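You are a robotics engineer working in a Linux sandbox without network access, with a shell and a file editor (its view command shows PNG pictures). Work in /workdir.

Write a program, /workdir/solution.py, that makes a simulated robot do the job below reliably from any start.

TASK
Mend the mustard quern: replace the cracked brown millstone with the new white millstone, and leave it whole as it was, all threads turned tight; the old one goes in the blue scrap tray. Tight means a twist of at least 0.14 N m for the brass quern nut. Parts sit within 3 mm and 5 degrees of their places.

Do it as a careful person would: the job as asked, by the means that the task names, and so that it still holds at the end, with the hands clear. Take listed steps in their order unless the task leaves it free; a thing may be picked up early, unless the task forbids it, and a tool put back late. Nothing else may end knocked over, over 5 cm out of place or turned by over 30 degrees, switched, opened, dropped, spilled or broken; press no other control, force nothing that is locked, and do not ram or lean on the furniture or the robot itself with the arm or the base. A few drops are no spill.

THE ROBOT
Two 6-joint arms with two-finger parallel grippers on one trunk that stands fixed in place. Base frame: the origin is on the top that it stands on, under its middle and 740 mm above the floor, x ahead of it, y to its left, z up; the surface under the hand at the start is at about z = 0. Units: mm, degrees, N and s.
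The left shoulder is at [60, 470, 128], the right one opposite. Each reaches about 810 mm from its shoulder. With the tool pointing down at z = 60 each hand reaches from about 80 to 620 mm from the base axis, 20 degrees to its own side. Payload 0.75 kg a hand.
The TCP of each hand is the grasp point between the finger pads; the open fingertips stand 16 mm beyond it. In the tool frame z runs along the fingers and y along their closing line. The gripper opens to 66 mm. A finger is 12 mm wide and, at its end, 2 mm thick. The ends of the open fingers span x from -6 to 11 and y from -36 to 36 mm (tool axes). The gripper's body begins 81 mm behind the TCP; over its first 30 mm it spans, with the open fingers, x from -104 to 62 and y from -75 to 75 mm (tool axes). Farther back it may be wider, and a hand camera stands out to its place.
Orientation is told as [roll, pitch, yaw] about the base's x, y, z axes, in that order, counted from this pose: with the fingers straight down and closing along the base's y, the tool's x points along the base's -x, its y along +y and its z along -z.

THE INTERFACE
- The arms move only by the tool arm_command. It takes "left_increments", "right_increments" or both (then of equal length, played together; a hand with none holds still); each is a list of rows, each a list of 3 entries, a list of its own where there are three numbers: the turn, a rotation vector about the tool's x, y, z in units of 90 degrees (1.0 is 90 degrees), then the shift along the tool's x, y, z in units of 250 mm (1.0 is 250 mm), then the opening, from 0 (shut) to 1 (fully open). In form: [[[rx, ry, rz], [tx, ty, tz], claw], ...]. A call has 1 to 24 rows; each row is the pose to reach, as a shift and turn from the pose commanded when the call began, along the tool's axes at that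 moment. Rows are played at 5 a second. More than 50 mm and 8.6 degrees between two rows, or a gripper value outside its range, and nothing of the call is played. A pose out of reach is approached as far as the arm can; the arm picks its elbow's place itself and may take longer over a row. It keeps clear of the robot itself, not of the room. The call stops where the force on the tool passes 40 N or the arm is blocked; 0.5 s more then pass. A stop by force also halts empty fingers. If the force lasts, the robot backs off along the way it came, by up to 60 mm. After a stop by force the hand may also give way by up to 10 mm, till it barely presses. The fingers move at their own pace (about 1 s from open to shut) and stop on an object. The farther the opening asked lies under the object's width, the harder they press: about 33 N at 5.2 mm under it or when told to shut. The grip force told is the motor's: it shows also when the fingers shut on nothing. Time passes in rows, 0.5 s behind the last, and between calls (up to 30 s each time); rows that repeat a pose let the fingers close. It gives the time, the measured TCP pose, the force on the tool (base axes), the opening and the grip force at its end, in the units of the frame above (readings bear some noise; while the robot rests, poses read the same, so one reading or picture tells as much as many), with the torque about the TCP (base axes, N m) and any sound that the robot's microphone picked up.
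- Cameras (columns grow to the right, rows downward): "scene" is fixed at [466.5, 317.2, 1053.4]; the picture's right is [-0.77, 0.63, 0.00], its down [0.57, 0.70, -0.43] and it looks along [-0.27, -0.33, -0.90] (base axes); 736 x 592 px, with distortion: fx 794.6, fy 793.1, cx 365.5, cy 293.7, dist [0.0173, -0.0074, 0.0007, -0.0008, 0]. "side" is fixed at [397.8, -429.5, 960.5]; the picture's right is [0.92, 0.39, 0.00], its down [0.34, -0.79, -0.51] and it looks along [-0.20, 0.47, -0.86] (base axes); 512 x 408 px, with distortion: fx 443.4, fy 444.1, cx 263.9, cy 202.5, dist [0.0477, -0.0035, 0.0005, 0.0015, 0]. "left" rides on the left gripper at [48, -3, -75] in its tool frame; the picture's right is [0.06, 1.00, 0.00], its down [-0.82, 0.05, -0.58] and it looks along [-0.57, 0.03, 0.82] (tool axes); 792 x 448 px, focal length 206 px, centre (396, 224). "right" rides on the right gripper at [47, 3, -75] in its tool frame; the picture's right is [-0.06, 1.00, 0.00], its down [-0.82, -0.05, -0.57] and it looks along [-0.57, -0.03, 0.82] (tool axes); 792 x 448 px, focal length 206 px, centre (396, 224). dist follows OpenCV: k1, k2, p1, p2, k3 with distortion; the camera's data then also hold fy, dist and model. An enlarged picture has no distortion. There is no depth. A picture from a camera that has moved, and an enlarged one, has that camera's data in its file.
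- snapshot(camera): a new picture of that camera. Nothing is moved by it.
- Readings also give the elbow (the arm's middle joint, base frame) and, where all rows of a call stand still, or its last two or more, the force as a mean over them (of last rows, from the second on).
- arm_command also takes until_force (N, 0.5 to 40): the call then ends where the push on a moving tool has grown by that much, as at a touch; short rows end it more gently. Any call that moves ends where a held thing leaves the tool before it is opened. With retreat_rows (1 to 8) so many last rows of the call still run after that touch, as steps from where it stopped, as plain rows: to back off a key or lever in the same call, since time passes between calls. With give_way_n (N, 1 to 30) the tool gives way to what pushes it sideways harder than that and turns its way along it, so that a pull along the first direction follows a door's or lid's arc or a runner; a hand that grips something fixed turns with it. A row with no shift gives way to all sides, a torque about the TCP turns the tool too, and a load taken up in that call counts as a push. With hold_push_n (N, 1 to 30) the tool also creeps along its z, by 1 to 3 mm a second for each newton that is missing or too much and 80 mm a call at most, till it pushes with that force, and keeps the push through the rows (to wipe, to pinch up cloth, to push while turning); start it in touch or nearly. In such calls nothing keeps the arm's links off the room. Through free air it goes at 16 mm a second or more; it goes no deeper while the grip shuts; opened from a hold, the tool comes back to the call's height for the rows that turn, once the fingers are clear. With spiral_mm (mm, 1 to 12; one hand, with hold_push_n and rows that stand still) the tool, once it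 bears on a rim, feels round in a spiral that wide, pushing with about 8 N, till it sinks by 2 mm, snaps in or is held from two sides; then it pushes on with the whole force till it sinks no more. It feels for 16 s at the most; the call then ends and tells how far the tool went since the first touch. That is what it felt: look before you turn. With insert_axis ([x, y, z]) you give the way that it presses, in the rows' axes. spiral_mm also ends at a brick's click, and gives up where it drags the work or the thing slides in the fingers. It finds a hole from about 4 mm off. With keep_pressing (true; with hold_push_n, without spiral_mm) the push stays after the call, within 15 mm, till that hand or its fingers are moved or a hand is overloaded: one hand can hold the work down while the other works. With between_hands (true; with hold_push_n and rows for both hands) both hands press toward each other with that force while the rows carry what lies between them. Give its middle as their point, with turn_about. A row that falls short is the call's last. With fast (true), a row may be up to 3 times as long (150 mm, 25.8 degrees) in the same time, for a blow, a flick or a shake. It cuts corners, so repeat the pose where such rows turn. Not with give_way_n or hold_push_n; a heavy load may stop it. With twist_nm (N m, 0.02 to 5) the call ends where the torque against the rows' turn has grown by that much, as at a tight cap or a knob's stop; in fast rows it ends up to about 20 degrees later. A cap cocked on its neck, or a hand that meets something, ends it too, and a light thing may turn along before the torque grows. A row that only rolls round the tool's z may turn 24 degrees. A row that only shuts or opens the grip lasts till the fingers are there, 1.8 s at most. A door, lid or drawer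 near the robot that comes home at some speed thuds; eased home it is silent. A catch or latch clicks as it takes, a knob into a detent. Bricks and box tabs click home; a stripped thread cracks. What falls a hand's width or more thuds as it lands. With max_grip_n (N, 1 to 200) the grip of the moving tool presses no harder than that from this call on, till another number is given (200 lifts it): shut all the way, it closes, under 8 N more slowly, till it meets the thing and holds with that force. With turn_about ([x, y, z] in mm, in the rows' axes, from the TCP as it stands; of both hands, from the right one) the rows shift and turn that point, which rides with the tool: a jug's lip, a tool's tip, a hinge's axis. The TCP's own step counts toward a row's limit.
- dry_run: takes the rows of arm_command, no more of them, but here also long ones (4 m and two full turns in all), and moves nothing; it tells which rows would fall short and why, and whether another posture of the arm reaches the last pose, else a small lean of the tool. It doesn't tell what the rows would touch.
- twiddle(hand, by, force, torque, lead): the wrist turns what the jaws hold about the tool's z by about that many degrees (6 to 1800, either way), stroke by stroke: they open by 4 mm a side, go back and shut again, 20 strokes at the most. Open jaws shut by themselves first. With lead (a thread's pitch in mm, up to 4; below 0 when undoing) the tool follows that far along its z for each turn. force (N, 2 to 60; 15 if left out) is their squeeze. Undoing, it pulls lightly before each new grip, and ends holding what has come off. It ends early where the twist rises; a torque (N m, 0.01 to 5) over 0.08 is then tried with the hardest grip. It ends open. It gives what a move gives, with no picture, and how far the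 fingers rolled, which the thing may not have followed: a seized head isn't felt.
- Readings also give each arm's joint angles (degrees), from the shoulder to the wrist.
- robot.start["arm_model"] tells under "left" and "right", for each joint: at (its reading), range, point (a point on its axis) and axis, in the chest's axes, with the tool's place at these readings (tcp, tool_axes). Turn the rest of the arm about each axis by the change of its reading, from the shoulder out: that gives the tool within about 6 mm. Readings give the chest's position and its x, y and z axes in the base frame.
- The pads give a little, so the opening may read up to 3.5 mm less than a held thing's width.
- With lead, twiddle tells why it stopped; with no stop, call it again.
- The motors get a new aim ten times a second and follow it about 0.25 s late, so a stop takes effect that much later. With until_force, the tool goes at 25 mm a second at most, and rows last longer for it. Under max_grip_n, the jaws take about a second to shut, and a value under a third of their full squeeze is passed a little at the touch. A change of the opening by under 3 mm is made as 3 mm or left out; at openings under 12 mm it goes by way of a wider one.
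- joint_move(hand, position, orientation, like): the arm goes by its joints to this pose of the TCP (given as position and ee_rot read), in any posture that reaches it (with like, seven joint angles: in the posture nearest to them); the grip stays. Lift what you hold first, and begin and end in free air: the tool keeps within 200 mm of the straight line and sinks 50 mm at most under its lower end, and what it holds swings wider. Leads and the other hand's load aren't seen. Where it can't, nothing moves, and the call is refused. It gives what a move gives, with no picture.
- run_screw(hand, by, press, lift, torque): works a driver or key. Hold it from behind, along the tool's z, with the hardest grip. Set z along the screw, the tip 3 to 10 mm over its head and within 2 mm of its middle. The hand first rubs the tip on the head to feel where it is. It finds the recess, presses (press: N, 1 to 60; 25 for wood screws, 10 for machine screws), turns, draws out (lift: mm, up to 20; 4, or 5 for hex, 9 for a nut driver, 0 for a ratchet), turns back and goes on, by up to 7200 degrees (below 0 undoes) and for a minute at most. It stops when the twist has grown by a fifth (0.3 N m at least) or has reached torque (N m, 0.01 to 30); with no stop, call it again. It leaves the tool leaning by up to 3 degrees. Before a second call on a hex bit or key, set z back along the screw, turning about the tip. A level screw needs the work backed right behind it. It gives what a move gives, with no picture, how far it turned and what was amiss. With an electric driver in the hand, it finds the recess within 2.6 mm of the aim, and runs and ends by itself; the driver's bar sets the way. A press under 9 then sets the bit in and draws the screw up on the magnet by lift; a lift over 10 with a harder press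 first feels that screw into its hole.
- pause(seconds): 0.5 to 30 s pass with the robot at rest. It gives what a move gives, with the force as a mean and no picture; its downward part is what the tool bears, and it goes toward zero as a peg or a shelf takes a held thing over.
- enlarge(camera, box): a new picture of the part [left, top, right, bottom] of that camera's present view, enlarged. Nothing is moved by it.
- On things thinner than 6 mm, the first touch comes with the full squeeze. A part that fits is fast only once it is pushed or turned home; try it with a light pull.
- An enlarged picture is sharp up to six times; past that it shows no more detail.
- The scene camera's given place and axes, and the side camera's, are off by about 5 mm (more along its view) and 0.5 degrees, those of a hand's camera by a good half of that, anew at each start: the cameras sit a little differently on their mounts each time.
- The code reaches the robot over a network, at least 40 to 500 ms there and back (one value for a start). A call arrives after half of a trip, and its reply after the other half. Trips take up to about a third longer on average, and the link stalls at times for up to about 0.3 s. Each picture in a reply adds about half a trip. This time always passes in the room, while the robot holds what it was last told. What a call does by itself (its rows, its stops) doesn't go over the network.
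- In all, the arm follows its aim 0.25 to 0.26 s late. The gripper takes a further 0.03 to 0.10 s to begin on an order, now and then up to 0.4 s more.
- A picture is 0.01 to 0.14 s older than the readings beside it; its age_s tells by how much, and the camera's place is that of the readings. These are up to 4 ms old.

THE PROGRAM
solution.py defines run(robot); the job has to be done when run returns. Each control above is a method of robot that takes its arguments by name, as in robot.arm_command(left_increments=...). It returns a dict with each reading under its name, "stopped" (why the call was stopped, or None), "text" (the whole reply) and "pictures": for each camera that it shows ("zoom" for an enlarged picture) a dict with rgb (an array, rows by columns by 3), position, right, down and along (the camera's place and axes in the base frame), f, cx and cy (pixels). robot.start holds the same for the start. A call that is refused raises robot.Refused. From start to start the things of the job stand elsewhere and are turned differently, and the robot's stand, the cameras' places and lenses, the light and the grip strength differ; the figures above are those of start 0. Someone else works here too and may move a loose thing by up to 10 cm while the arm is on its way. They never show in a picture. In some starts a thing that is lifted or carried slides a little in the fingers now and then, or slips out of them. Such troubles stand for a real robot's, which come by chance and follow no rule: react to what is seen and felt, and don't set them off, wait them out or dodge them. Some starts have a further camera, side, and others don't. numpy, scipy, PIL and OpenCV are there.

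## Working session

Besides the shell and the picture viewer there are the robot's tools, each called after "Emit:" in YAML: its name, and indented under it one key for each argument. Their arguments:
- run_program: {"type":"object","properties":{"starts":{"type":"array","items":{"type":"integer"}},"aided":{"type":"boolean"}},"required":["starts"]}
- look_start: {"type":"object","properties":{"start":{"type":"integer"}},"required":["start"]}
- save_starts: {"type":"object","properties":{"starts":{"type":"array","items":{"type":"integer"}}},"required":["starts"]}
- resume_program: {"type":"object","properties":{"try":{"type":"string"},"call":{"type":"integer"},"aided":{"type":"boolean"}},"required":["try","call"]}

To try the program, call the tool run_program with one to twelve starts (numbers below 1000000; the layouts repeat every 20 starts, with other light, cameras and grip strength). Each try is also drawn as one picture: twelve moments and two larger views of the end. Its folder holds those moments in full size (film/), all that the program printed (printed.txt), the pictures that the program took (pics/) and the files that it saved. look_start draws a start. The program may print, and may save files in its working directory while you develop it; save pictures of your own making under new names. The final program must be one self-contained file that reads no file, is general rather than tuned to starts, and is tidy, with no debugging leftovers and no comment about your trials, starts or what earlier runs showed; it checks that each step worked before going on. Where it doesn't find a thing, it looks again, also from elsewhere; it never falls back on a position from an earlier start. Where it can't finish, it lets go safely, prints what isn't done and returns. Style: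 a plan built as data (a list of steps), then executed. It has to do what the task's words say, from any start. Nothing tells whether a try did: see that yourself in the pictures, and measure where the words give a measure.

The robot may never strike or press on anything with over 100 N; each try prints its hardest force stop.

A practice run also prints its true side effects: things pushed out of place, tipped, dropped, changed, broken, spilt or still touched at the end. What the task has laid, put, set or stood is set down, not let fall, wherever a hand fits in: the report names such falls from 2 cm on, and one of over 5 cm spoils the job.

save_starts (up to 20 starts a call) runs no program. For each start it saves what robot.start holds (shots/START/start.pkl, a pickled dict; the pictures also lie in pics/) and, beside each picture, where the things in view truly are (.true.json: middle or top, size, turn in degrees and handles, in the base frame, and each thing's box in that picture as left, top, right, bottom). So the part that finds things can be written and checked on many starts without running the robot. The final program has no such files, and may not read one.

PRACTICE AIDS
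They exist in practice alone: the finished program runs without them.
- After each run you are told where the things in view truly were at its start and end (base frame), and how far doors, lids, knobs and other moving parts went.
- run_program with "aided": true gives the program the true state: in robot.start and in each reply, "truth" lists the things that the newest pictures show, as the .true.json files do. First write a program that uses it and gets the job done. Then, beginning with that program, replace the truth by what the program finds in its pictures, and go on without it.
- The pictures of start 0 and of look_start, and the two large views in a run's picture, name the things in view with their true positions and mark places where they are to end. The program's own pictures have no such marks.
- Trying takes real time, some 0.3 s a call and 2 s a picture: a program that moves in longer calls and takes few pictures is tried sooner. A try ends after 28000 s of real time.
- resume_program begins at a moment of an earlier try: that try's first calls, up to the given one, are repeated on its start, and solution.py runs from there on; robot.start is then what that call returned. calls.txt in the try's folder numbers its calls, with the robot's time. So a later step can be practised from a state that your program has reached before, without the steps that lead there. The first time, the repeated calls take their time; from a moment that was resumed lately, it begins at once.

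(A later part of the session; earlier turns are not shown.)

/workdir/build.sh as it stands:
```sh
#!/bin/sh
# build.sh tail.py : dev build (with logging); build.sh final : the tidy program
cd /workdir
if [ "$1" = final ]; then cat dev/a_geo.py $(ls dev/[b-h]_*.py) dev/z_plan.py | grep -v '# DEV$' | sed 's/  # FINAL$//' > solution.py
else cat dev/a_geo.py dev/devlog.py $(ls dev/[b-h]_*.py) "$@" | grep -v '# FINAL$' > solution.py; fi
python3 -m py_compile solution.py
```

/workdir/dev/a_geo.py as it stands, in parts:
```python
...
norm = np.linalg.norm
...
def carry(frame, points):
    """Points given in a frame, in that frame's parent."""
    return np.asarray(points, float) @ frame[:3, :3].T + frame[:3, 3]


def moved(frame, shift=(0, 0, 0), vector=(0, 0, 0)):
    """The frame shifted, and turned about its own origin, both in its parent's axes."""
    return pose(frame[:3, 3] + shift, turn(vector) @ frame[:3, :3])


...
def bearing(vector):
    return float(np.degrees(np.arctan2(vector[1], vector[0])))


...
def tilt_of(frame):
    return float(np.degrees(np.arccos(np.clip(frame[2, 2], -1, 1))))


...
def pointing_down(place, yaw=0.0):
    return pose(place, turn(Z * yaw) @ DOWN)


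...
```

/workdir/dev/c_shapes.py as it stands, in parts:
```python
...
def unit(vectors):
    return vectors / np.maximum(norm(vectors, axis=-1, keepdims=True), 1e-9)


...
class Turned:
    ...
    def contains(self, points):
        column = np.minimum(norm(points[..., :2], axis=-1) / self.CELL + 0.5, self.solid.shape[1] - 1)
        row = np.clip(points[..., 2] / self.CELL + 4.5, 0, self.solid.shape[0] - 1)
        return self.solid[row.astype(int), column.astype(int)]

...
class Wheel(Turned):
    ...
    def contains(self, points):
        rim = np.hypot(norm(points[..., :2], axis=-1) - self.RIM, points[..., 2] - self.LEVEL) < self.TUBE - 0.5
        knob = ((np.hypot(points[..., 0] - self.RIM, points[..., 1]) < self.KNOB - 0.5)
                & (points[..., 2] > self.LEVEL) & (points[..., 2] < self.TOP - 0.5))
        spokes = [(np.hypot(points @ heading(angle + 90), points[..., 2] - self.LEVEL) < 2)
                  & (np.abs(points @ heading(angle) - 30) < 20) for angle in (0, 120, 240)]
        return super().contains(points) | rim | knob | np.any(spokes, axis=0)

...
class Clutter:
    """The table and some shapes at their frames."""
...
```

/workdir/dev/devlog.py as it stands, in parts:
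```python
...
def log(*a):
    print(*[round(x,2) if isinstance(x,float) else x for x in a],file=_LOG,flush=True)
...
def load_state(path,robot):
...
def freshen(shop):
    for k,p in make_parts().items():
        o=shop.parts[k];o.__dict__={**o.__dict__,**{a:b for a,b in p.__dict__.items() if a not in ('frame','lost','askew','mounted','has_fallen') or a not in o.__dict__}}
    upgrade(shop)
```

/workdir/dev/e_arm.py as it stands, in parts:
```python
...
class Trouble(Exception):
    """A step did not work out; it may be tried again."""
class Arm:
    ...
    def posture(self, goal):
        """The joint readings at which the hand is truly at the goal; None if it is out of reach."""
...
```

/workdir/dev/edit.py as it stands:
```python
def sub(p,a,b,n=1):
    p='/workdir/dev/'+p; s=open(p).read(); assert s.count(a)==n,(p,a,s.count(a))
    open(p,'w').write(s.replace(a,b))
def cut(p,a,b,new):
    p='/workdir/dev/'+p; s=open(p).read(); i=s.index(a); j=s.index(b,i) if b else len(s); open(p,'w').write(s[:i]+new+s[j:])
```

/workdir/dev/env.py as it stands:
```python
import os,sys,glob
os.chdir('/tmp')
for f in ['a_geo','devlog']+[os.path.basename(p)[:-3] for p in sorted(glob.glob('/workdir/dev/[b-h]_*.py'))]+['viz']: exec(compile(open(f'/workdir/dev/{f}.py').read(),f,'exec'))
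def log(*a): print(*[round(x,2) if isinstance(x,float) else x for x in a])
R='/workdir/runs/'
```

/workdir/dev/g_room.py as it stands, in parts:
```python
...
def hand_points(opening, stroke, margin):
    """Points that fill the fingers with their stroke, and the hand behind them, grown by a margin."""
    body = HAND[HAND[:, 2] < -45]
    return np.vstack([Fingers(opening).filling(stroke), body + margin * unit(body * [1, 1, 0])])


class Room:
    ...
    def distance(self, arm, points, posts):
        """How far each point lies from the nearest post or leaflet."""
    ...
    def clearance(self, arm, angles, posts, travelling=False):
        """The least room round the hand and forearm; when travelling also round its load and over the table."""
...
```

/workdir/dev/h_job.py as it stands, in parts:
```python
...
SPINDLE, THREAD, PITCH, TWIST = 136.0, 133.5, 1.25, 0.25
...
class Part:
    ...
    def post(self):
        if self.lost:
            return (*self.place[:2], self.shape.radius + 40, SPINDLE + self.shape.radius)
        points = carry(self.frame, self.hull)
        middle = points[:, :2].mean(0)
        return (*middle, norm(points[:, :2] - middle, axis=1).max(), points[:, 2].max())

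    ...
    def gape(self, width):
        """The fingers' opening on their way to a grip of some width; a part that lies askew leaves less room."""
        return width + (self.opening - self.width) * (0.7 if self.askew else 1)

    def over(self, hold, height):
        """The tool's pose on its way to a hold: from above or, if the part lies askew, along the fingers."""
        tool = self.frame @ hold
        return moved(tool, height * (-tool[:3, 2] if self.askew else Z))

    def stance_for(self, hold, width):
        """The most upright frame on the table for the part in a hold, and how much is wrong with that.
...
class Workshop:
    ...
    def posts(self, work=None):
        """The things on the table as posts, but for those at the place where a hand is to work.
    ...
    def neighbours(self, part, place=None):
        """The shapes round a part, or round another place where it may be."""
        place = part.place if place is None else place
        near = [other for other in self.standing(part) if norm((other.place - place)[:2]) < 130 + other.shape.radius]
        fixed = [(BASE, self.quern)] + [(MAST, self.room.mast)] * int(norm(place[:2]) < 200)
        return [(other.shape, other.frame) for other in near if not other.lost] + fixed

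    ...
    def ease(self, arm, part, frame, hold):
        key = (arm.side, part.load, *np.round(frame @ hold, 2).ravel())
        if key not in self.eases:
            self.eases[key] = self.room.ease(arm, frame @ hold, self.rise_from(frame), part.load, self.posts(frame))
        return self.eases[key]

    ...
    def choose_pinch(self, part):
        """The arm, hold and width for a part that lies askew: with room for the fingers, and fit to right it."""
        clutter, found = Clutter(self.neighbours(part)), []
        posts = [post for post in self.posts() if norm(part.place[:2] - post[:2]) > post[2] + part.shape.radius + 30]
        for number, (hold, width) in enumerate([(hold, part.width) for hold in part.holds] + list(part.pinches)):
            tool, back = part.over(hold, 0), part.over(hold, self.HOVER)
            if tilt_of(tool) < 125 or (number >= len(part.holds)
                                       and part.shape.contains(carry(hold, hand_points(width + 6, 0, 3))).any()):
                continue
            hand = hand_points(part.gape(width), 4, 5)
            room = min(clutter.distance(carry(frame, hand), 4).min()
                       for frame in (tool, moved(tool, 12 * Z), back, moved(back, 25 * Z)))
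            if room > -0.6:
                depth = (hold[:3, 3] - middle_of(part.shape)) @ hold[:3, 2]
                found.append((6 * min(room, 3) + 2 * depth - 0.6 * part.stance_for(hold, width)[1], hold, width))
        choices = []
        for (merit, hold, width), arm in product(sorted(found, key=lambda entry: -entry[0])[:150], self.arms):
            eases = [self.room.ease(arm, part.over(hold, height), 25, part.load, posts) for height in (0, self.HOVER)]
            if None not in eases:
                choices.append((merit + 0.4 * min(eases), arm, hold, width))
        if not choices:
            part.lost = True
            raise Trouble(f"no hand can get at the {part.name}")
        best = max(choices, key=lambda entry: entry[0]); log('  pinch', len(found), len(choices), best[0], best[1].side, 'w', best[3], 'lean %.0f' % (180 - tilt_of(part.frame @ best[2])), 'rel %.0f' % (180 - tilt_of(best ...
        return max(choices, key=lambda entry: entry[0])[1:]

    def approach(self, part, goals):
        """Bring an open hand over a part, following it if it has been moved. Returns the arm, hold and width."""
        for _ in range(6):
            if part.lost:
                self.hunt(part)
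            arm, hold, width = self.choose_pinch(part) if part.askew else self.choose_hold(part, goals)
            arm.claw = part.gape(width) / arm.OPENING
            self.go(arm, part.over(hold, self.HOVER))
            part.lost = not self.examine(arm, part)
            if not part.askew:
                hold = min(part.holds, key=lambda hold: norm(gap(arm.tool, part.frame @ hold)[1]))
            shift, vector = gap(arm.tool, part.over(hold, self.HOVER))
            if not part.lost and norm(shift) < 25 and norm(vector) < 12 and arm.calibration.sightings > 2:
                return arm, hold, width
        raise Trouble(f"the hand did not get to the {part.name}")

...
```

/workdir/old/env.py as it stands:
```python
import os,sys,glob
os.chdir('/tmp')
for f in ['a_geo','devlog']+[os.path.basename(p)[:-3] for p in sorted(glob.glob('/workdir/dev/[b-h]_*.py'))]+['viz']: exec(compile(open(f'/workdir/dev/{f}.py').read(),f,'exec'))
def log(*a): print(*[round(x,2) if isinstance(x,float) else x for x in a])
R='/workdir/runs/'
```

```bash
cd /workdir; cat dev/f_find.py
```

```text
# ---------------------------------------------------------------- finding things by colour

def above(values, limit, softness=0.08):
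    return np.clip((values - limit) / (2 * softness) + 0.5, 0, 1)


def colour_maps(view):
    """How much each pixel looks like each colour, judged against the table's own."""
    if not hasattr(view, "maps"):
        colour, rgb = table_colour(view), blur(view.rgb, 0.7)
        warm, cool = np.moveaxis(tint(rgb) - tint(colour), -1, 0)
        light = np.log((rgb[..., 1] + 6) / (colour[1] + 6))
        grey = above(warm, 0.09, 0.04) * above(-warm, -0.42) * above(cool, 0.02, 0.04) * above(-cool, -0.4)
        yellow = above(warm, 0.14) * above(-cool, 0.28)
        view.maps = {
            "table": table_mask(view, colour),
            "red": above(warm, 0.72, 0.12) * above(cool, -0.32),
            "yellow": yellow,
            "brass": np.maximum(yellow, above(warm, 0.1, 0.04) * above(light, 0.25, 0.1)),
            "brown": above(warm, 0.3) * above(-warm, -0.75) * above(cool, -0.36) * above(-cool, -0.08),
            "wood": above(warm, 0.14, 0.04) * above(-warm, -0.68) * above(cool, -0.44) * above(-cool, -0.12),
            "white": grey * above(light, 0.12, 0.12),
            "black": grey * above(-light, 0.45, 0.15),
            "blue": above(cool - warm, 0.45, 0.12) * above(cool, 0.3),
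        }
        view.maps = {name: np.asarray(values, np.float32) for name, values in view.maps.items()}
    return view.maps


def plan_view(view, image, height, low, high, cell):
    """An image of the view resampled on a level grid; also the grid's points and what of it is seen."""
    x, y = np.meshgrid(np.arange(low[0], high[0], cell), np.arange(low[1], high[1], cell), indexing="ij")
    points = np.stack([x, y, np.full_like(x, height)], -1).astype(float)
    pixels = view.project(points)
    seen = (sample(view.clear, pixels) > 0.99).astype(np.float32)
    return sample(image, pixels) * seen, points, seen


def share_of(view, colour, place, radius):
    """How much of what is seen of a level disc has a colour; 1 if hardly any of it is seen."""
    values, points, seen = plan_view(view, colour_maps(view)[colour], place[2], place - radius, place + radius, 2.0)
    within = norm(points - place, axis=-1) < radius
    return (values[within].sum() + 20) / (seen[within].sum() + 20)


def tray_misfit(view, frame):
    """How much of a picture contradicts a tray at a frame, in parts of its area: table within it, or blue beside it."""
    def area(margin):
        image = np.zeros_like(view.clear)
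        corners = level_grid((-1, -1), (2, 2), 2) * (Tray.HALF + margin + Tray.OBLONG * X)
        pixels = view.project(carry(frame, np.vstack([corners, corners + Tray.height * Z])))
        return cv2.fillConvexPoly(image, cv2.convexHull(np.clip(pixels, -4000, 4000).astype(np.int32)), 1)

    maps, within = colour_maps(view), area(-6)
    wrong = maps["table"] * within + maps["blue"] * (area(40) - area(4))
    return (wrong * view.clear).sum() / (1 + (within * (view.clear + 0.2)).sum())


def level_grid(low, high, cell):
    """Points on the table between two corners."""
    return np.mgrid[low[0]:high[0]:cell, low[1]:high[1]:cell, 0:1].reshape(3, -1).T


def ring(inner, outer, height, oblong=None):
    """Points spread over a level ring or, given by how much it is longer along x, over an oblong band."""
    steps = np.arange(48)
    out = np.stack([heading(137.5 * step) for step in steps])
    radii = inner + (outer - inner) * (steps[:, None] * 0.414 % 1)
    if oblong is not None:
        return out / np.abs(out).max(1, keepdims=True) * (radii + oblong * X) + height * Z
    return out * radii + height * Z


def find_pattern(view, pattern, stances, low, high):
    """The frame between two corners at which a pattern of colours fits best, and its fit (up to 1).

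    pattern: (colour, points on the thing, weight); stances: the frames in which the thing may rest at x = y = 0.
    """
    maps = colour_maps(view)

    def fit(places, stance, count):
        total = 0.0
        for colour, points, weight in pattern:
            pixels = view.project(places[:, None] + carry(stance, points[:count]))
            seen = sample(view.clear, pixels)
            enough = count * (0.6 if weight > 0 else 0.3)
            total += weight * (sample(maps[colour], pixels) * seen).sum(1) / np.maximum(seen.sum(1), enough)
        return total

    coarse, fine, found = level_grid(low, high, 5.0), level_grid((-3, -3), (3.1, 3.1), 1.5), []
    for stance in stances:
        places = (coarse[np.argsort(fit(coarse, stance, 16))[-40:], None] + fine).reshape(-1, 3)
        scores = fit(places, stance, 48)
        peak = (scores > scores.max() - 0.02) & (norm(places - places[scores.argmax()], axis=1) < 12)
        found.append((moved(stance, places[peak].mean(0)), float(scores.max())))
    return max(found, key=lambda entry: entry[1])


def find_trace(view, earlier, colour, radius, table, low, high):
    """Where between two corners most of a colour has come onto the table since an earlier view; None if nowhere."""
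    (values, points, _), (old, _, _) = (plan_view(each, colour_maps(each)[colour], 15, low, high, 4.0)
                                        for each in (view, earlier))
    values = blur(np.maximum(0, values - cv2.dilate(old, disc(2))) * table.was_bare(points), 0.15 * radius)
    return points.reshape(-1, 3)[values.argmax()] if values.max() > 0.1 else None


def find_leaflet(view, low, high):
    """The likeliest frame of a leaflet that stands between two corners and faces the robot, and its fit."""
    maps = colour_maps(view)
    table = blur(maps["table"], 2)
    paper = blur(cv2.dilate(maps["white"] * (1 - maps["table"]), disc(2)), 2)
    face = Leaflet.on_front(*(values.ravel() for values in np.meshgrid(np.linspace(-0.9, 0.9, 5), [0.1, 0.4, 0.8])))
    across = np.concatenate([np.linspace(-0.9, 0.9, 12), np.repeat([-1, 1], 6)])
    up = np.concatenate([np.zeros(12), np.tile(np.linspace(0.08, 0.8, 6), 2)])
    within = Leaflet.on_front(across * 0.96, np.maximum(up, 0.04))
    beyond = Leaflet.on_front(across * 1.05, up) + np.outer(up == 0, 11 * X)

    def fit(places, yaw):
        def at(image, points):
            return sample(image, view.project(places[:, None] + points @ turn(Z * yaw).T))
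        return (at(paper, within) * at(table, beyond)).mean(1) + (0.2 * at(paper, face) - at(table, face)).mean(1)

    def best_of(places, yaws):
        found = []
        for yaw in yaws:
            chosen = places[unit(places) @ heading(yaw) < -0.5]
            if len(chosen):
                scores = fit(chosen, yaw)
                found.append((scores.max(), chosen[scores.argmax()], yaw))
        return max(found, key=lambda entry: entry[0])

    _, place, yaw = best_of(level_grid(low, high, 14.0), np.arange(0, 360, 5))
    score, place, yaw = best_of(level_grid(place - 24, place + 24, 4.0), yaw + np.arange(-6, 7, 1.5))
    log('leaflet', place, yaw, score)  # DEV
    return upright(place, yaw), score


def colour_round(views, frame, colour, offsets, usual):
    """For each degree that some points are turned about a frame's axis: how much more than usual they show a colour."""
    points = carry(frame, np.stack([offsets @ turn(Z * angle).T for angle in range(360)]))
    total = 0.0
    for view in views:
        pixels = view.project(points)
        total += ((sample(colour_maps(view)[colour], pixels) - usual) * sample(view.clear, pixels)).mean(1)
    return total


def spoke_turn(views, frame):
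    """By how much a wheel's spokes are turned from those of a frame."""
    red = colour_round(views, frame, "red", np.arange(22.0, 44.0, 2)[:, None] * X + WHEEL.LEVEL * Z, 0.2)
    return wrap(np.argmax(sum(np.roll(red, shift) for shift in range(-3, 4)).reshape(3, 120).sum(0)), 120)


def knob_signs(views, frame):
    """For each spoke of a wheel, how much speaks for the wooden knob standing at its end, or against it."""
    return colour_round(views, frame, "wood", WHEEL.RIM * X + np.arange(40.0, 62.0, 3)[:, None] * Z, 0.9)[::120]


def hole_turn(views, frame):
    """By how much a stone's six feed holes are turned from those of a frame."""
    angles, dark = np.arange(0.0, 360.0, 2.0), 0.0
    for view in views:
        pixels = view.project(carry(frame, [21 * heading(angle) + 26 * Z for angle in angles]))
        light = sample(blur(view.rgb[..., 1], 1.0), pixels)
        dark += (np.median(light) - light) * sample(view.clear, pixels)
    return float(np.degrees(np.angle(dark @ np.exp(6j * np.radians(angles)))) / 6)


def measure(shape, frame, views, freedom, others=(), reach=4.0):
    """Like fit_outline, but a wheel or a stone may be turned about its axis by any angle."""
    frame, share = fit_outline(shape, frame, views, freedom, others, reach)
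    if shape in (WHEEL, STONE):
        frame = frame @ upright((0, 0, 0), (spoke_turn if shape is WHEEL else hole_turn)(views, frame))
        frame, share = fit_outline(shape, frame, views, np.minimum(freedom, 2), others, 1.0)
    return frame, share


def edge_layers(view, colour, spread):
    """For each of eight directions, how much edge faces that way within a spread of each pixel, at a colour."""
    down, right = np.gradient(blur(np.sqrt(view.rgb + 12), 0.8), axis=(0, 1))
    strengths = np.array([2 * norm(right * x + down * y, axis=-1) for x, y, _ in map(heading, np.arange(8) * 22.5)])
    near = cv2.dilate(colour_maps(view)[colour], disc(spread + 2))
    layers = np.float32(strengths / (strengths + 1.5) * (strengths > 0.9 * strengths.max(0)) * near)
    layers = np.array([blur(cv2.dilate(layer, disc(spread)), spread / 2) for layer in layers])
    return layers - layers.mean(0) / 2


def edge_under(view, layers, shape, frame, shifts):
    """How much edge lies under the outlines of a shape, for each of many shifts of its frame."""
    points, tangents = (np.vstack(values) for values in zip(*shape.outlines(carry(inverse(frame), view.place))))
    chosen = np.linspace(0, len(points) - 1, 60).astype(int)
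    chosen = chosen[~hidden(carry(frame, points[chosen]), view.place, shape, frame)]
    points, ahead = carry(frame, points[chosen]), carry(frame, points[chosen] + tangents[chosen])
    right, down = (view.project(ahead) - view.project(points)).T
    facing = np.round(np.degrees(np.arctan2(right, -down)) / 22.5).astype(int) % 8
    pixels = np.clip(view.project(shifts[:, None] + points) + 0.5, 0, view.size - 1).astype(int)
    return layers[facing, pixels[..., 1], pixels[..., 0]].mean(1)


def likely_middles(shape, colour, views, place, others, step):
    """Points round a place where a fallen shape may have its middle, and which of the views see each."""
    points = np.mgrid[-120:120:step, -120:120:step, 4:165:step].reshape(3, -1).T + place * [1, 1, 0]
    shown = np.array([sample(blur(colour_maps(view)[colour] * view.clear, shape.radius * view.scale_at(place) / 4),
                             view.project(points)) for view in views])
    chosen = np.flatnonzero((shown > 0.25).sum(0) > 1)
    room = Clutter(others).distance(points[chosen], shape.radius + 3)
    chosen = chosen[(room > 3) & (room < shape.radius + 3)]
    points, shown = points[chosen], shown[:, chosen]
    if not len(points):
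        return points, shown
    seen = np.array([(sample(view.clear, view.project(points)) > 0.99)
                     & ~np.any([hidden(points, view.place, *other) for other in others], axis=0) for view in views])
    chosen = np.argsort(-(shown * seen).sum(0) / (seen.sum(0) + 0.5))[:min(6000, (seen.sum(0) > 1).sum())]
    return points[chosen], seen[:, chosen]


def find_fallen(shape, colour, views, place, others, guesses):
    """Search several views for a shape that may lie anyhow round a place, or at one of some guessed frames.

    Returns the frame that explains most edges, and its merit, which grows with their share and number.
    """
    step, middle, found = 2.6 + 0.08 * shape.radius, middle_of(shape), []
    points, seen = likely_middles(shape, colour, views, place, others, step)
    layers = [edge_layers(view, colour, 0.45 * step * view.scale_at(place)) for view in views]
    for attitude in attitudes(180)[:90 if shape is NUT else 180] if len(points) else []:
        frame, shifts = moved(attitude @ pose(-middle), points.mean(0)), points - points.mean(0)
        scores = sum(edge_under(view, edges, shape, frame, shifts) * sees
                     for view, edges, sees in zip(views, layers, seen))
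        scores /= seen.sum(0) + 0.5
        found += [(scores[index], moved(frame, shifts[index])) for index in np.argsort(-scores)[:3]]
    frames = list(guesses)
    for _, frame in sorted(found, key=lambda entry: -entry[0]):
        if len(frames) < 16 and all(norm(carry(frame, middle) - carry(other, middle)) > 2 * step
                                    or frame[:3, 2] @ other[:3, 2] < 0.9 for other in frames):
            frames.append(frame)

    def refine(frame):
        frame, share = measure(shape, frame, views, [4, 4, 4, 10, 10, 10], others, step)
        if shape is WHEEL:
            frame = frame @ upright((0, 0, 0), 120 * np.argmax(knob_signs(views, frame)))
        frame, share = fit_outline(shape, frame, views, [2, 2, 2, 4, 4, 4], others, 2)
        count = sum(EdgeProbe(view, shape, frame, others, 1).count for view in views)
        return (share - 0.55) * np.sqrt(count), frame, share

    fits = sorted(map(refine, frames), key=lambda fit: -fit[0])
    for merit, frame, share in fits[:4]: log('    fallen?', carry(frame, shape.height / 2 * Z).round(0), 't%.0f merit %.1f share %.2f' % (tilt_of(frame), merit, share))  # DEV
    return fits[0][1], fits[0][0]


WHEEL_PATTERN = [("red", ring(48, 53, 30), 0.8), ("red", ring(7, 12, 36), 0.2),
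                 ("red", ring(59, 64, 30), -0.6), ("red", ring(36, 42, 30), -0.4)]
NUT_PATTERN = [("brass", ring(6, 12, 14), 0.7), ("table", ring(24, 32, 4), 0.3),
               ("brass", ring(19, 30, 14), -0.6), ("brass", ring(0, 2, 14), -0.1)]
COVER_PATTERN = [("yellow", ring(38, 51, 45), 0.6), ("yellow", ring(20, 34, 70), 0.4),
                 ("yellow", ring(60, 68, 30), -0.7)]
WHITE_PATTERN = [("white", ring(30, 47, 26), 0.85), ("black", ring(0, 11, 40), 0.15), ("white", ring(56, 68, 26), -0.9)]
BROWN_PATTERN = [("brown", ring(30, 47, 26), 0.85), ("black", ring(0, 11, 40), 0.15), ("brown", ring(54, 62, 26), -0.3)]
TRAY_PATTERN = [("blue", ring(0, 50, 15, Tray.OBLONG), 0.4), ("blue", ring(54, 68, 30, Tray.OBLONG), 0.6),
                ("blue", ring(74, 86, 24, Tray.OBLONG), -0.9)]
```

```bash
cd /workdir; python3 - <<'E'
exec(open('/workdir/dev/edit.py').read())
sub('h_job.py','''            return (*self.place[:2], self.shape.radius + 40, SPINDLE + self.shape.radius)
''','''            level = min(SPINDLE, self.place[2] + self.shape.height + self.shape.radius)
            return (*self.place[:2], self.shape.radius + 40, level + self.shape.radius)
''')
E
./build.sh dev/z_plan.py
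cat > /tmp/t431.py <<'E'
exec(open('/workdir/dev/env.py').read())
shop,n=load_state('/workdir/runs/071_start431/state_c273.pkl',None); freshen(shop)
nut=shop.parts['nut']; print(nut.place,nut.lost,nut.askew,nut.post)
place=np.array([62.,-24,15]); level=190
for arm in shop.arms:
    inward=unit((arm.chain.shoulder - place) * [1, 1, 0])
    for yaw in bearing(-inward) + np.array([-120, -40, 40, 120]):
        tools = [pointing_down(place * [1, 1, 0] + back * inward + (level - sink) * Z, yaw) for back, sink in ((0, 0), (0, 20), (50, 20), (-50, 0), (100, 20))]
        print(arm.side, [shop.room.ease(arm, tool, 10, 0, shop.posts(tool), 22) is not None for tool in tools])
nut.lost=False
import time;t=time.time()
try:
    a,h,w=shop.choose_pinch(nut); print(a.side,w,180-tilt_of(nut.frame@h))
except Trouble as e: print(e)
print(time.time()-t)
E
cd /tmp && python3 t431.py; tail -2 /tmp/log.txt
```

```text
[ 56.89 -26.61  12.67] True True (np.float64(56.89005220445367), np.float64(-26.613426401186473), np.float64(53.5), np.float64(53.674030525149846))
left [False, False, False, False, False]
left [False, False, False, False, False]
left [False, False, False, False, False]
left [False, False, False, False, False]
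right [False, False, False, False, True]
right [False, False, False, False, True]
right [False, False, False, False, False]
right [False, False, False, False, True]
no hand can get at the brass nut
0.6637728214263916
```

```bash
cd /workdir; cat > /tmp/t431b.py <<'E'
exec(open('/workdir/dev/env.py').read())
shop,n=load_state('/workdir/runs/071_start431/state_c273.pkl',None); freshen(shop)
part=shop.parts['nut']; part.lost=False; self=shop
print('mast',shop.room.mast[:3,3], 'axis', part.frame[:3,2])
clutter, found = Clutter(self.neighbours(part)), []
posts = [post for post in self.posts() if norm(part.place[:2] - post[:2]) > post[2] + part.shape.radius + 30]
for number, (hold, width) in enumerate([(hold, part.width) for hold in part.holds] + list(part.pinches)):
    tool, back = part.over(hold, 0), part.over(hold, self.HOVER)
    if tilt_of(tool) < 125 or (number >= len(part.holds) and part.shape.contains(carry(hold, hand_points(width + 6, 0, 3))).any()): continue
    hand = hand_points(part.gape(width), 4, 5)
    room = min(clutter.distance(carry(frame, hand), 4).min() for frame in (tool, moved(tool, 12 * Z), back, moved(back, 25 * Z)))
    if room > -0.6: found.append((room,hold,width))
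print(len(found))
rows=[]
for room,hold,width in found:
    for arm in self.arms:
        r=[]
        for h in (0,50):
            g=part.over(hold,h)
            for fr in (g,moved(g,25*Z)):
                a=arm.posture(fr)
                r.append(None if a is None else (round(float(self.room.clearance(arm,a,posts)),0), int(a[5])))
        if None not in r: rows.append((min(x[0] for x in r),arm.side,width,round(180-tilt_of(part.frame@hold)),round(bearing(-(part.frame@hold)[:3,2])),round(room,1),r))
rows.sort(key=lambda x:-x[0])
print(len(rows))
for r in rows[:6]: print(r)
E
cd /tmp && python3 t431b.py
```

```text
mast [ 2.89 -7.1  -0.  ] axis [0.81 0.59 0.  ]
9
12
(4.0, 'right', 12, 49, -54, np.float64(1.0), [(13.0, -127), (13.0, -120), (4.0, -122), (4.0, -115)])
(3.0, 'right', 12, 49, -54, np.float64(3.5), [(16.0, -127), (16.0, -120), (3.0, -121), (3.0, -114)])
(3.0, 'left', 12, 19, -55, np.float64(-0.4), [(3.0, -31), (3.0, -31), (14.0, -32), (14.0, -33)])
(3.0, 'right', 12, 19, -55, np.float64(-0.4), [(3.0, 122), (3.0, 124), (14.0, 123), (14.0, 125)])
(-1.0, 'right', 12, 34, -54, np.float64(1.9), [(-1.0, 89), (18.0, 95), (19.0, 93), (26.0, 98)])
(-4.0, 'right', 12, 34, -54, np.float64(-0.3), [(-4.0, 88), (16.0, 94), (21.0, 93), (25.0, 98)])
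```

```bash
cd /workdir; python3 - <<'E'
exec(open('/workdir/dev/edit.py').read())
s=open('dev/h_job.py').read()
a=s.index("        choices = []\n        for (merit, hold, width), arm in product(sorted(found")
b=s.index("    def approach(self, part, goals):")
new='''        found = sorted(found, key=lambda entry: -entry[0])[:150]
        for need in (6, 1):
            choices = []
            for (merit, hold, width), arm in product(found, self.arms):
                eases = [self.room.ease(arm, part.over(hold, height), 25, part.load, posts, need)
                         for height in (0, self.HOVER)]
                if None not in eases:
                    choices.append((merit + 0.4 * min(eases), arm, hold, width))
            if choices:
                best = max(choices, key=lambda entry: entry[0]); log('  pinch', need, len(found), len(choices), best[0], best[1].side, 'w', best[3], 'lean %.0f' % (180 - tilt_of(part.frame @ best[2])), 'rel %.0f' % (180 - tilt_of(best[2])), 'stance %.0f' % tilt_of(part.stance_for(*best[2:])[0]), 'room', clutter.distance(carry(part.frame @ best[2], hand_points(part.gape(best[3]), 4, 5)), 10).min())  # DEV
                return max(choices, key=lambda entry: entry[0])[1:]
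        part.lost = True
        raise Trouble(f"no hand can get at the {part.name}")

'''
open('dev/h_job.py','w').write(s[:a]+new+s[b:])
E
./build.sh dev/z_plan.py; cd /tmp && python3 t431.py | tail -2; tail -1 /tmp/log.txt; cd /workdir
```

```text
right 12 49.29267479659853
0.7573959827423096
```

Emit:
resume_program:
  try: "069_start431"
  call: 258
  aided: true

```text
start 431: the program ran to its end; ended at 636 s after 46 calls; force stops 0; side effects: none; picture: runs/073_start431/film.png
truly, at the start (base frame, mm): new white millstone middle [212.0, 221.0, 21.0], turned -50.0 degrees; yellow stone cover middle [268.0, -80.0, 73.0], turned -90.0 degrees; red hand wheel middle [268.0, -81.0, 122.0], turned -90.0 degrees; brass quern nut middle [268.0, -80.0, 133.0], turned -90.0 degrees; cracked brown millstone middle [268.0, -80.0, 69.0], turned -90.0 degrees; quern scrap top [230.0, -239.0, 4.0], turned -95.0 degrees; blue scrap tray middle [230.0, -239.0, 15.0], turned -95.0 degrees; quern leaflet middle [565.0, -31.0, 133.0], turned -76.0 degrees
truly, at the end (base frame, mm): new white millstone middle [268.0, -80.0, 69.0], turned -90.0 degrees; yellow stone cover middle [269.0, -80.0, 73.0], turned -90.0 degrees; red hand wheel middle [268.0, -81.0, 122.0], turned -91.0 degrees; brass quern nut middle [59.0, -12.0, 13.0], turned -56.0 degrees; cracked brown millstone middle [232.0, -238.0, 25.0], turned -120.0 degrees; quern scrap top [230.0, -238.0, 4.0], turned -95.0 degrees; blue scrap tray middle [230.0, -238.0, 15.0], turned -95.0 degrees
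start the nut on its thread: the hand met something at the brass nut
start the nut on its thread: list index out of range
start the nut on its thread: list index out of range
start the nut on its thread: the hand met something at the brass nut
start the nut on its thread: list index out of range
start the nut on its thread: list index out of range
start the nut on its thread: list index out of range
start the nut on its thread: list index out of range
start the nut on its thread: list index out of range
start the nut on its thread: list index out of range
Not done: start the nut on its thread; turn the nut tight; take the hands away
```

```bash
cd /workdir; grep -v '^  view\|  look\|  spot' runs/073_start431/log.txt | cut -c1-200 | head -90
```

```text
mast [ 2.89 -7.1  -0.  ]
##### start the nut on its thread
  route 3 0 (0, 0, 0) 18.0
  resync [-0.53 -0.22  0.33] [0.04 0.17 0.22]
  trace [ 66. -28.  15.]
  route 0 0 (0, 0, 0) 18.0
  route 0 0 (0, 0, 0) 18.0
  route 0 0 (0, -60, 0) 18.0
    fallen? [ 63. -22.  13.] t90 merit 7.7 share 0.89
    fallen? [ 63. -23.  13.] t90 merit 7.1 share 0.84
    fallen? [188. -91.  29.] t79 merit 4.3 share 0.80
    fallen? [188. -93.  37.] t79 merit 4.2 share 0.78
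  lies brass nut [ 56.85 -26.58  12.56] 89.64 mounted False askew True
  TRUTH NEW 268,-80,69 y-90 t0 | COV 269,-80,73 y-90 t0 | WHL 268,-81,122 y-91 t0 | NUT 59,-15,14 y-54 t90 | OLD 232,-238,25 y-120 t0 |
  pinch 1 7 4 -63.01 right w 12 lean 49 rel 90 stance 43 room 3.4
  route 0 6 (0, 0, 0) 18.0
    settle 598.3 [ 0.48 -0.39  0.13] [-0.08 -0.16 -0.03] F [ 0.7  0.2 -1. ] b [ 0.12 -0.29  0.12  0.3   0.4   0.01]
    settle 601.4 [1.93 0.24 0.58] [-0.01 -0.01 -0.25] F [ 0.9 -1.1 -1.5] b [ 0.24 -0.26  0.17  0.39  0.4  -0.11]
  STOP 602.4 tool [ 72.54 -33.54  29.26] w 21.4 0.1 F [ 0.1  0.4 -0.1] [0.0, 0.05, 0.01]  right hand out of reach, approached as far as the arm can: row 1 (row 1: the arm would meet the robot's body; 
!!! TROUBLE the hand met something at the brass nut 
  TRUTH NEW 268,-80,69 y-90 t0 | COV 269,-80,73 y-90 t0 | WHL 268,-81,122 y-91 t0 | NUT 59,-14,14 y-55 t90 | OLD 232,-238,25 y-120 t0 |
== STATE c280 call 280
  pinch 1 7 4 -62.98 right w 12 lean 49 rel 90 stance 43 room 3.4
  route 5 5 (0, 0, 0) 13.53
  STOP 604.7 tool [ 72.54 -33.34  29.46] w 21.4 0.1 F [ 0.   0.  -0.9] [0.0, 0.03, 0.02]  right hand out of reach, approached as far as the arm can: row 1 (row 1: the arm would meet the robot's body; 
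!!! TROUBLE list index out of range Traceback (most recent call last):
  File "solution.py", line 2353, in carry_out
    action(shop, *([shop.parts[name]] if name else []))
    ~~~~~~^^^^^^^^^^^^^^^^^^^^^^^^^^^^^^^^^^^^^^^^^^^^^
  File "solution.py", line 2265, in start_nut
    arm, _ = self.bring(nut, self.seats_of(nut))
             ~~~~~~~~~~^^^^^^^^^^^^^^^^^^^^^^^^^
  File "solution.py", line 2026, in bring
    arm = self.holder(part) or self.pick(part, goals)
                               ~~~~~~~~~^^^^^^^^^^^^^
  File "solution.py", line 1926, in pick
    arm, hold, width = self.approach(part, goals)
                       ~~~~~~~~~~~~~^^^^^^^^^^^^^
  File "solution.py", line 1893, in approach
    self.go(arm, part.over(hold, self.HOVER))
    ~~~~~~~^^^^^^^^^^^^^^^^^^^^^^^^^^^^^^^^^^
  File "solution.py", line 1783, in go
    self.travel(arm, goal)
    ~~~~~~~~~~~^^^^^^^^^^^
  File "solution.py", line 1793, in travel
    arm.follow([[arm.angles, *way[:norm(way - arm.angles, axis=1).argmin()][::-1]]])
    ~~~~~~~~~~^^^^^^^^^^^^^^^^^^^^^^^^^^^^^^^^^^^^^^^^^^^^^^^^^^^^^^^^^^^^^^^^^^^^^^
  File "solution.py", line 1002, in follow
    return self.track(rows, learn, **options)
           ~~~~~~~~~~^^^^^^^^^^^^^^^^^^^^^^^^
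  File "solution.py", line 1014, in track
    if not self.play(poses + [poses[-1]] * 2 + [self.command_for(rows[-1])], **options):
                              ~~~~~^^^^
IndexError: list index out of range

  TRUTH NEW 268,-80,69 y-90 t0 | COV 269,-80,73 y-90 t0 | WHL 268,-81,122 y-91 t0 | NUT 59,-14,14 y-55 t90 | OLD 232,-238,25 y-120 t0 |
== STATE c282 call 282
  pinch 1 7 4 -62.98 right w 12 lean 49 rel 90 stance 43 room 3.4
  route 5 5 (0, 0, 0) 13.39
  STOP 607.0 tool [ 72.54 -33.25  29.66] w 21.4 0.0 F [ 0.1  0.3 -0.4] [0.0, 0.07, 0.04]  right hand out of reach, approached as far as the arm can: row 1 (row 1: the arm would meet the robot's body; 
!!! TROUBLE list index out of range Traceback (most recent call last):
  File "solution.py", line 2353, in carry_out
    action(shop, *([shop.parts[name]] if name else []))
    ~~~~~~^^^^^^^^^^^^^^^^^^^^^^^^^^^^^^^^^^^^^^^^^^^^^
  File "solution.py", line 2265, in start_nut
    arm, _ = self.bring(nut, self.seats_of(nut))
             ~~~~~~~~~~^^^^^^^^^^^^^^^^^^^^^^^^^
  File "solution.py", line 2026, in bring
    arm = self.holder(part) or self.pick(part, goals)
                               ~~~~~~~~~^^^^^^^^^^^^^
  File "solution.py", line 1926, in pick
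    arm, hold, width = self.approach(part, goals)
                       ~~~~~~~~~~~~~^^^^^^^^^^^^^
  File "solution.py", line 1893, in approach
    self.go(arm, part.over(hold, self.HOVER))
    ~~~~~~~^^^^^^^^^^^^^^^^^^^^^^^^^^^^^^^^^^
  File "solution.py", line 1783, in go
    self.travel(arm, goal)
    ~~~~~~~~~~~^^^^^^^^^^^
  File "solution.py", line 1793, in travel
    arm.follow([[arm.angles, *way[:norm(way - arm.angles, axis=1).argmin()][::-1]]])
    ~~~~~~~~~~^^^^^^^^^^^^^^^^^^^^^^^^^^^^^^^^^^^^^^^^^^^^^^^^^^^^^^^^^^^^^^^^^^^^^^
  File "solution.py", line 1002, in follow
    return self.track(rows, learn, **options)
           ~~~~~~~~~~^^^^^^^^^^^^^^^^^^^^^^^^
  File "solution.py", line 1014, in track
    if not self.play(poses + [poses[-1]] * 2 + [self.command_for(rows[-1])], **options):
                              ~~~~~^^^^
IndexError: list index out of range
```

```bash
cd /workdir; cat dev/e_arm.py
```

```text
# ---------------------------------------------------------------- one arm

class Trouble(Exception):
    """A step did not work out; it may be tried again."""


class Arm:
    """One arm, commanded in true poses on the table map.

    Its joints are soft. BAND is the lead that each needs to overcome its friction, SAG the lead that holds it up:
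    a constant, a part that grows with the lever, and a part that grows with lever and load (all in degrees).
    """

    OPENING = 66.0
    BAND = np.array([0.16, 0.65, 0.37, 0.12, 0.24, 0.14])
    SAG = np.array([[0, 0.35, 0.12, 0, -0.24, 0], [0, -0.67, -0.53, 0, 0, 0], [0, -0.35, -0.3, 0, 0, 0]])

    def __init__(self, robot, side, table):
        self.robot, self.side, self.table = robot, side, table
        self.sign = 1 if side == "left" else -1
        self.home = pointing_down([330, self.sign * 440, 320])
        self.chain = Chain(robot.start, side)
        self.take(robot.start)
        self.sent = pose(self.read_pose[:3, 3] + 3 * Z, turn(Z * round(robot.start[f"{side}_ee_rot"][2])) @ DOWN)
        self.claw, self.part, self.in_hand, self.span, self.seated = 1.0, None, None, 0.0, 0.6
        self.bias, self.band, self.adrift = np.zeros(6), self.BAND.copy(), False
        self.nominal_mount = inverse(self.read_pose) @ View(robot.start["pictures"][side]).frame
        self.calibration = Calibration(self.chain, self.nominal_mount)
        self.seat_camera(View(robot.start["pictures"][side]))

    # ---- readings

    def take(self, reply):
        self.reply = reply
        axes = Rotation.from_euler("xyz", reply[f"{self.side}_ee_rot"], degrees=True).as_matrix() @ DOWN
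        self.read_pose = pose(reply[f"{self.side}_position"], axes)
        angles = np.array(reply[f"{self.side}_joint angles"], float)[JOINTS] * self.chain.sense
        exact = self.chain.invert(self.read_pose, angles)
        self.angles = angles if exact is None else exact
        self.width = float(reply[f"{self.side}_gripper_width"])
        self.force = np.array(reply[f"{self.side}_contact_force"], float)
        self.torque = np.array(reply[f"{self.side}_ft_torque"], float)
        return reply

    @property
    def tool(self):
        return self.calibration.tool(self.angles, self.load)

    @property
    def held(self):
        return self.tool @ self.in_hand

    @property
    def load(self):
        return self.part.load if self.part else 0.0

    # ---- pictures

    def seat_camera(self, view):
        """Find the hand camera's true seat from the outline of the wide open fingers."""
        view.frame, fingers = self.nominal_mount, Fingers(self.width)
        for down, along in product((0, -5, 5), (0, -6, 6, -12, 12)):
            frame = pose(view.frame[:3, :3] @ [0, down, along])
            for reach in (7, 3):
                frame, share = fit_outline(fingers, frame, [view], [4, 4, 5, 0, 0, 0], reach=reach)
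            merit = share * min(1, fingers.contrast(view, frame) / 0.4)
            if merit > self.seated + 0.01:
                self.calibration.mount, self.seated = inverse(frame) @ self.nominal_mount, merit
                log('seat', self.side, frame[:3, 3], merit)  # DEV

    def placed(self, picture):
        view = View(picture)
        angles = self.chain.invert(view.frame @ inverse(self.nominal_mount), self.angles)
        if angles is not None:
            self.angles, self.read_pose = angles, self.chain.solve(angles)[0]
        view.frame = self.calibration.camera(self.angles, self.load)
        view.clear = Fingers(self.width).free_sight(view, self.tool)
        return view

    def look(self, locate=True):
        """A hand camera picture with its true pose; locating it also improves the calibration."""
        picture = self.robot.snapshot(camera=self.side)["pictures"][self.side]
        if self.seated < 0.9 and self.width > self.OPENING - 1:
            self.seat_camera(View(picture))
        view = self.placed(picture)
        if locate:
            information = self.table.locate(view, 15) if self.calibration.sightings > 1 else None
            if information is None:
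                information = self.table.locate(view, 70)
            if information is not None:
                self.calibration.learn(self.angles, self.load, view.frame, information)
                log('  look', self.side, 'news', *self.calibration.news, np.array(self.table.last), 'rest', *self.calibration.rest)  # DEV
            else: log('  look FAILED')  # DEV
            view = self.placed(picture)
        keep_view(view)  # DEV
        return view

    def close_up(self, view, points):
        """An enlarged picture of some points that lie in a view taken from where the hand is."""
        pixels = view.project(points)
        box = np.clip([pixels.min(0) - 12, pixels.max(0) + 12], 0, view.size).astype(int).ravel().tolist()
        view = self.placed(self.robot.enlarge(camera=self.side, box=box)["pictures"]["zoom"])
        keep_view(view)  # DEV
        return view

    # ---- motion

    def posture(self, goal):
        """The joint readings at which the hand is truly at the goal; None if it is out of reach."""
        wrist = goal[:3, 3] - self.chain.hand * goal[:3, 2] - self.chain.shoulder
        if not 150 < norm(wrist) < self.chain.reach + 25:
            return None
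        guess = np.array([bearing(wrist), 15.0, 90.0, 0.0, 80.0, 0.0])
        guess[5] = wrap(guess[0] - bearing(-goal[:3, 0]))
        angles = self.calibration.angles_for(goal, guess, self.load)
        if angles is not None:
            angles[5] = wrap(angles[5])
        return angles if self.chain.allows(angles) else None

    def straight(self, start, goal, angles):
        """Joint readings along a straight line between true poses, as far as the arm gets."""
        shift, vector = gap(start, goal)
        count = int(np.ceil(max(1, norm(shift) / 15, norm(vector) / 10) - 1e-6))
        line = [angles]
        for share in np.arange(1, count + 1) / count:
            angles = self.calibration.angles_for(between(start, goal, share), angles, self.load)
            if not self.chain.allows(angles):
                return line, False
            line.append(angles)
        return line, True

    def paced(self, line, step):
        """The rows along a line of joint readings, easing in and out."""
        tools = [self.chain.solve(angles)[0] for angles in line]
        gaps = np.array([[norm(part) for part in gap(a, b)] for a, b in zip(tools, tools[1:])])
        way = np.cumsum([0, *np.max(gaps / [step, 7.0] + 1e-6, axis=1)])
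        count = int(np.ceil(max(1, 1.5 * way[-1], np.sqrt(gaps[:, 0].sum()) / 1.5)))
        shares = np.arange(1, count + 1) / count
        stations = way[-1] * shares ** 2 * (3 - 2 * shares)
        return list(np.transpose([np.interp(stations, way, joint) for joint in np.transpose(line)]))

    def play(self, poses, claws=None, **options):
        """Send commanded poses as rows. Returns False where the arm stopped or fell short."""
        targets, last = [], self.sent
        for frame, claw in zip(poses, claws or [self.claw] * len(poses)):
            shift, vector = gap(last, frame)
            rolls = norm(shift) + norm(np.cross(vector, frame[:3, 2])) < 1e-4
            count = int(max(norm(shift) / 48, norm(vector) / (23.5 if rolls else 8.4))) + 1
            targets += [(between(last, frame, (i + 1) / count), claw) for i in range(count)]
            last = frame
        for first in range(0, len(targets), 24):
            batch = targets[first:first + 24]
            steps = [(inverse(self.sent) @ frame, claw) for frame, claw in batch]
            rows = [[(turn_of(step) / 90).tolist(), (step[:3, 3] / 250).tolist(), float(claw)] for step, claw in steps]
            reply = self.take(self.robot.arm_command(**{f"{self.side}_increments": rows}, **options))
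            self.sent, self.claw = batch[-1]
            held_truth(self)  # DEV
            if reply["stopped"] or any("out of reach" in key for key in reply):
                tell(self, '  STOP')  # DEV
                self.sent, self.adrift = self.command_for(self.angles), True
                return False
        return True

    def command_for(self, angles, push=0.0):
        """The pose to command so that the joints reach these angles, pushing through their friction."""
        sag = self.SAG[0] + self.chain.levers(angles) * (self.SAG[1] + self.load * self.SAG[2])
        return self.chain.solve(angles + sag + self.bias + self.band * push)[0]

    def follow(self, legs, step=32.0, learn=True, **options):
        """Run along lines of joint readings. Returns False where the arm was stopped on the way."""
        rows = [angles for line in legs if len(line) > 1 for angles in self.paced(line, step)]
        return self.track(rows, learn, **options)

    def track(self, rows, learn, **options):
        """Run through rows of joint readings.

        Where the hand ends in free air, learn how far the joints fall short or, after a stop, what is commanded.
        """
        furthest, push, poses = self.angles, np.zeros(6), []
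        for angles in rows:
            going = np.abs(angles - furthest) > 0.07
            push, furthest = np.where(going, np.sign(angles - furthest), push), np.where(going, angles, furthest)
            poses.append(self.command_for(angles, push))
        if not self.play(poses + [poses[-1]] * 2 + [self.command_for(rows[-1])], **options):
            return False
        keep_joints(self, rows, push, learn)  # DEV
        if learn and self.adrift:
            log('  resync', *gap(self.sent, self.command_for(self.angles)))  # DEV
            self.sent, self.adrift = self.command_for(self.angles), False
        elif learn:
            short = np.clip(rows[-1] - self.angles, -1.5, 1.5)
            self.bias += 0.5 * short
            self.band = np.clip(self.band + 0.15 * short * push, 0.6 * self.BAND, 3 * self.BAND)
        return True

    def move(self, goal, **options):
        """Move straight to a true pose. Returns False where the arm was stopped on the way."""
        line, reached = self.straight(self.tool, goal, self.angles)
        if not reached:
            raise Trouble(f"the {self.side} arm cannot reach {np.round(goal[:3, 3])}")
        return self.follow([line], **options)

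    def settle(self, goal, tolerance=0.9, tries=4, **options):
        """Move to a true pose and correct till the hand is within the tolerance of it."""
        for _ in range(tries):
            if not self.move(goal, **options):
                return False
            shift, vector = gap(goal, self.tool)
            log('    settle', self.reply['time_s'], shift, vector, 'F', self.force, 'b', self.bias)  # DEV
            if norm(shift * [1, 1, 0.6]) < tolerance and norm(vector) < max(0.6, tolerance):
                break
        return True

    def spiral(self, goal, radius):
        """Rub round a true pose in a widening spiral, and come back to it."""
        shifts = [size * heading(55 * i) for i, size in enumerate([*np.linspace(0.5, radius, 20), 0])]
        rows = [self.calibration.angles_for(moved(goal, shift), self.angles, self.load) for shift in shifts]
        self.track([angles for angles in rows if angles is not None] or [self.angles], False)

    def roll(self, degrees, opening, pace=22.0, **options):
        """Set the fingers, then roll the hand about its own axis: anticlockwise from above for positive degrees."""
        angles = np.linspace(0, degrees, int(abs(degrees) / pace) + 2)
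        return self.play([self.sent @ pose(axes=turn(-Z * angle)) for angle in angles],
                         [opening / self.OPENING] * len(angles), **options)

    def grip(self, opening, **options):
        """Open or shut the fingers where the hand is."""
        self.play([self.sent] * 2, [opening / self.OPENING] * 2, **options)
```

```bash
cd /workdir; grep 'STOP' runs/073_start431/log.txt | cut -c1-700 | head -4; tail -25 runs/073_start431/calls.txt | cut -c1-160; grep -v '^  view\|  look\|  spot\|^  File\|^    ' runs/073_start431/log.txt | tail -12 | cut -c1-250; grep -l "robot's body" runs/*/log.txt | wc -l;  grep -c "robot's body" runs/*/log.txt | grep -v ':0' | tail
```

```text
  STOP 602.4 tool [ 72.54 -33.54  29.26] w 21.4 0.1 F [ 0.1  0.4 -0.1] [0.0, 0.05, 0.01]  right hand out of reach, approached as far as the arm can: row 1 (row 1: the arm would meet the robot's body; short by 3.0 mm and 0.0 degrees)
  STOP 604.7 tool [ 72.54 -33.34  29.46] w 21.4 0.1 F [ 0.   0.  -0.9] [0.0, 0.03, 0.02]  right hand out of reach, approached as far as the arm can: row 1 (row 1: the arm would meet the robot's body; short by 12.0 mm and 1.0 degrees)
  STOP 607.0 tool [ 72.54 -33.25  29.66] w 21.4 0.0 F [ 0.1  0.3 -0.4] [0.0, 0.07, 0.04]  right hand out of reach, approached as far as the arm can: row 1 (row 1: the arm would meet the robot's body; short by 13.0 mm and 1.0 degrees)
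  STOP 620.5 tool [ 71.32 -35.55  27.12] w 21.4 0.0 F [-0.6 -0.9 -1.2] [0.04, 0.06, 0.01]  right hand out of reach, approached as far as the arm can: row 1 (row 1: the arm would meet the robot's body; short by 4.0 mm and 1.0 degrees)
280 602.7 s snapshot
281 604.7 s arm_command
282 605.0 s snapshot
283 607.0 s arm_command
284 607.2 s snapshot
285 613.0 s arm_command
286 613.2 s snapshot
287 616.2 s arm_command
288 616.4 s snapshot
289 619.5 s arm_command
290 620.5 s arm_command
291 620.7 s snapshot
292 622.8 s arm_command
293 623.1 s snapshot
294 625.2 s arm_command
295 625.5 s snapshot
296 627.5 s arm_command
297 627.8 s snapshot
298 629.8 s arm_command
299 630.0 s snapshot
300 632.0 s arm_command
301 632.3 s snapshot
302 634.3 s arm_command
303 634.5 s snapshot
304 635.8 s arm_command
  TRUTH NEW 268,-80,69 y-90 t0 | COV 269,-80,73 y-90 t0 | WHL 268,-81,122 y-91 t0 | NUT 59,-12,13 y-56 t90 | OLD 232,-238,25 y-120 t0 |
== STATE c301 call 301
  pinch 1 7 4 -62.98 right w 12 lean 49 rel 90 stance 43 room 3.4
  route 5 5 (0, 0, 0) 12.97
  STOP 634.3 tool [ 71.63 -34.66  28.22] w 21.4 0.1 F [ 0.6  0.7 -2.1] [0.03, 0.02, -0.02]  right hand out of reach, approached as far as the arm can: row 1 (row 1: the arm would meet the robot's body; short by 9.0 mm and 1.0 degrees)
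!!! TROUBLE list index out of range Traceback (most recent call last):
IndexError: list index out of range

  TRUTH NEW 268,-80,69 y-90 t0 | COV 269,-80,73 y-90 t0 | WHL 268,-81,122 y-91 t0 | NUT 59,-12,13 y-56 t90 | OLD 232,-238,25 y-120 t0 |
== STATE c303 call 303
  route 7 1 (0, 0, 0) 12.93
  STOP 635.8 tool [ 71.63 -34.47  28.41] w 21.4 0.1 F [ 0.8  0.6 -2.4] [0.0, -0.04, 0.03]  right hand out of reach, approached as far as the arm can: row 1 (row 1: the arm would meet the robot's body; short by 12.0 mm and 1.0 degrees)
2
runs/050_start309/log.txt:12
runs/073_start431/log.txt:11
```

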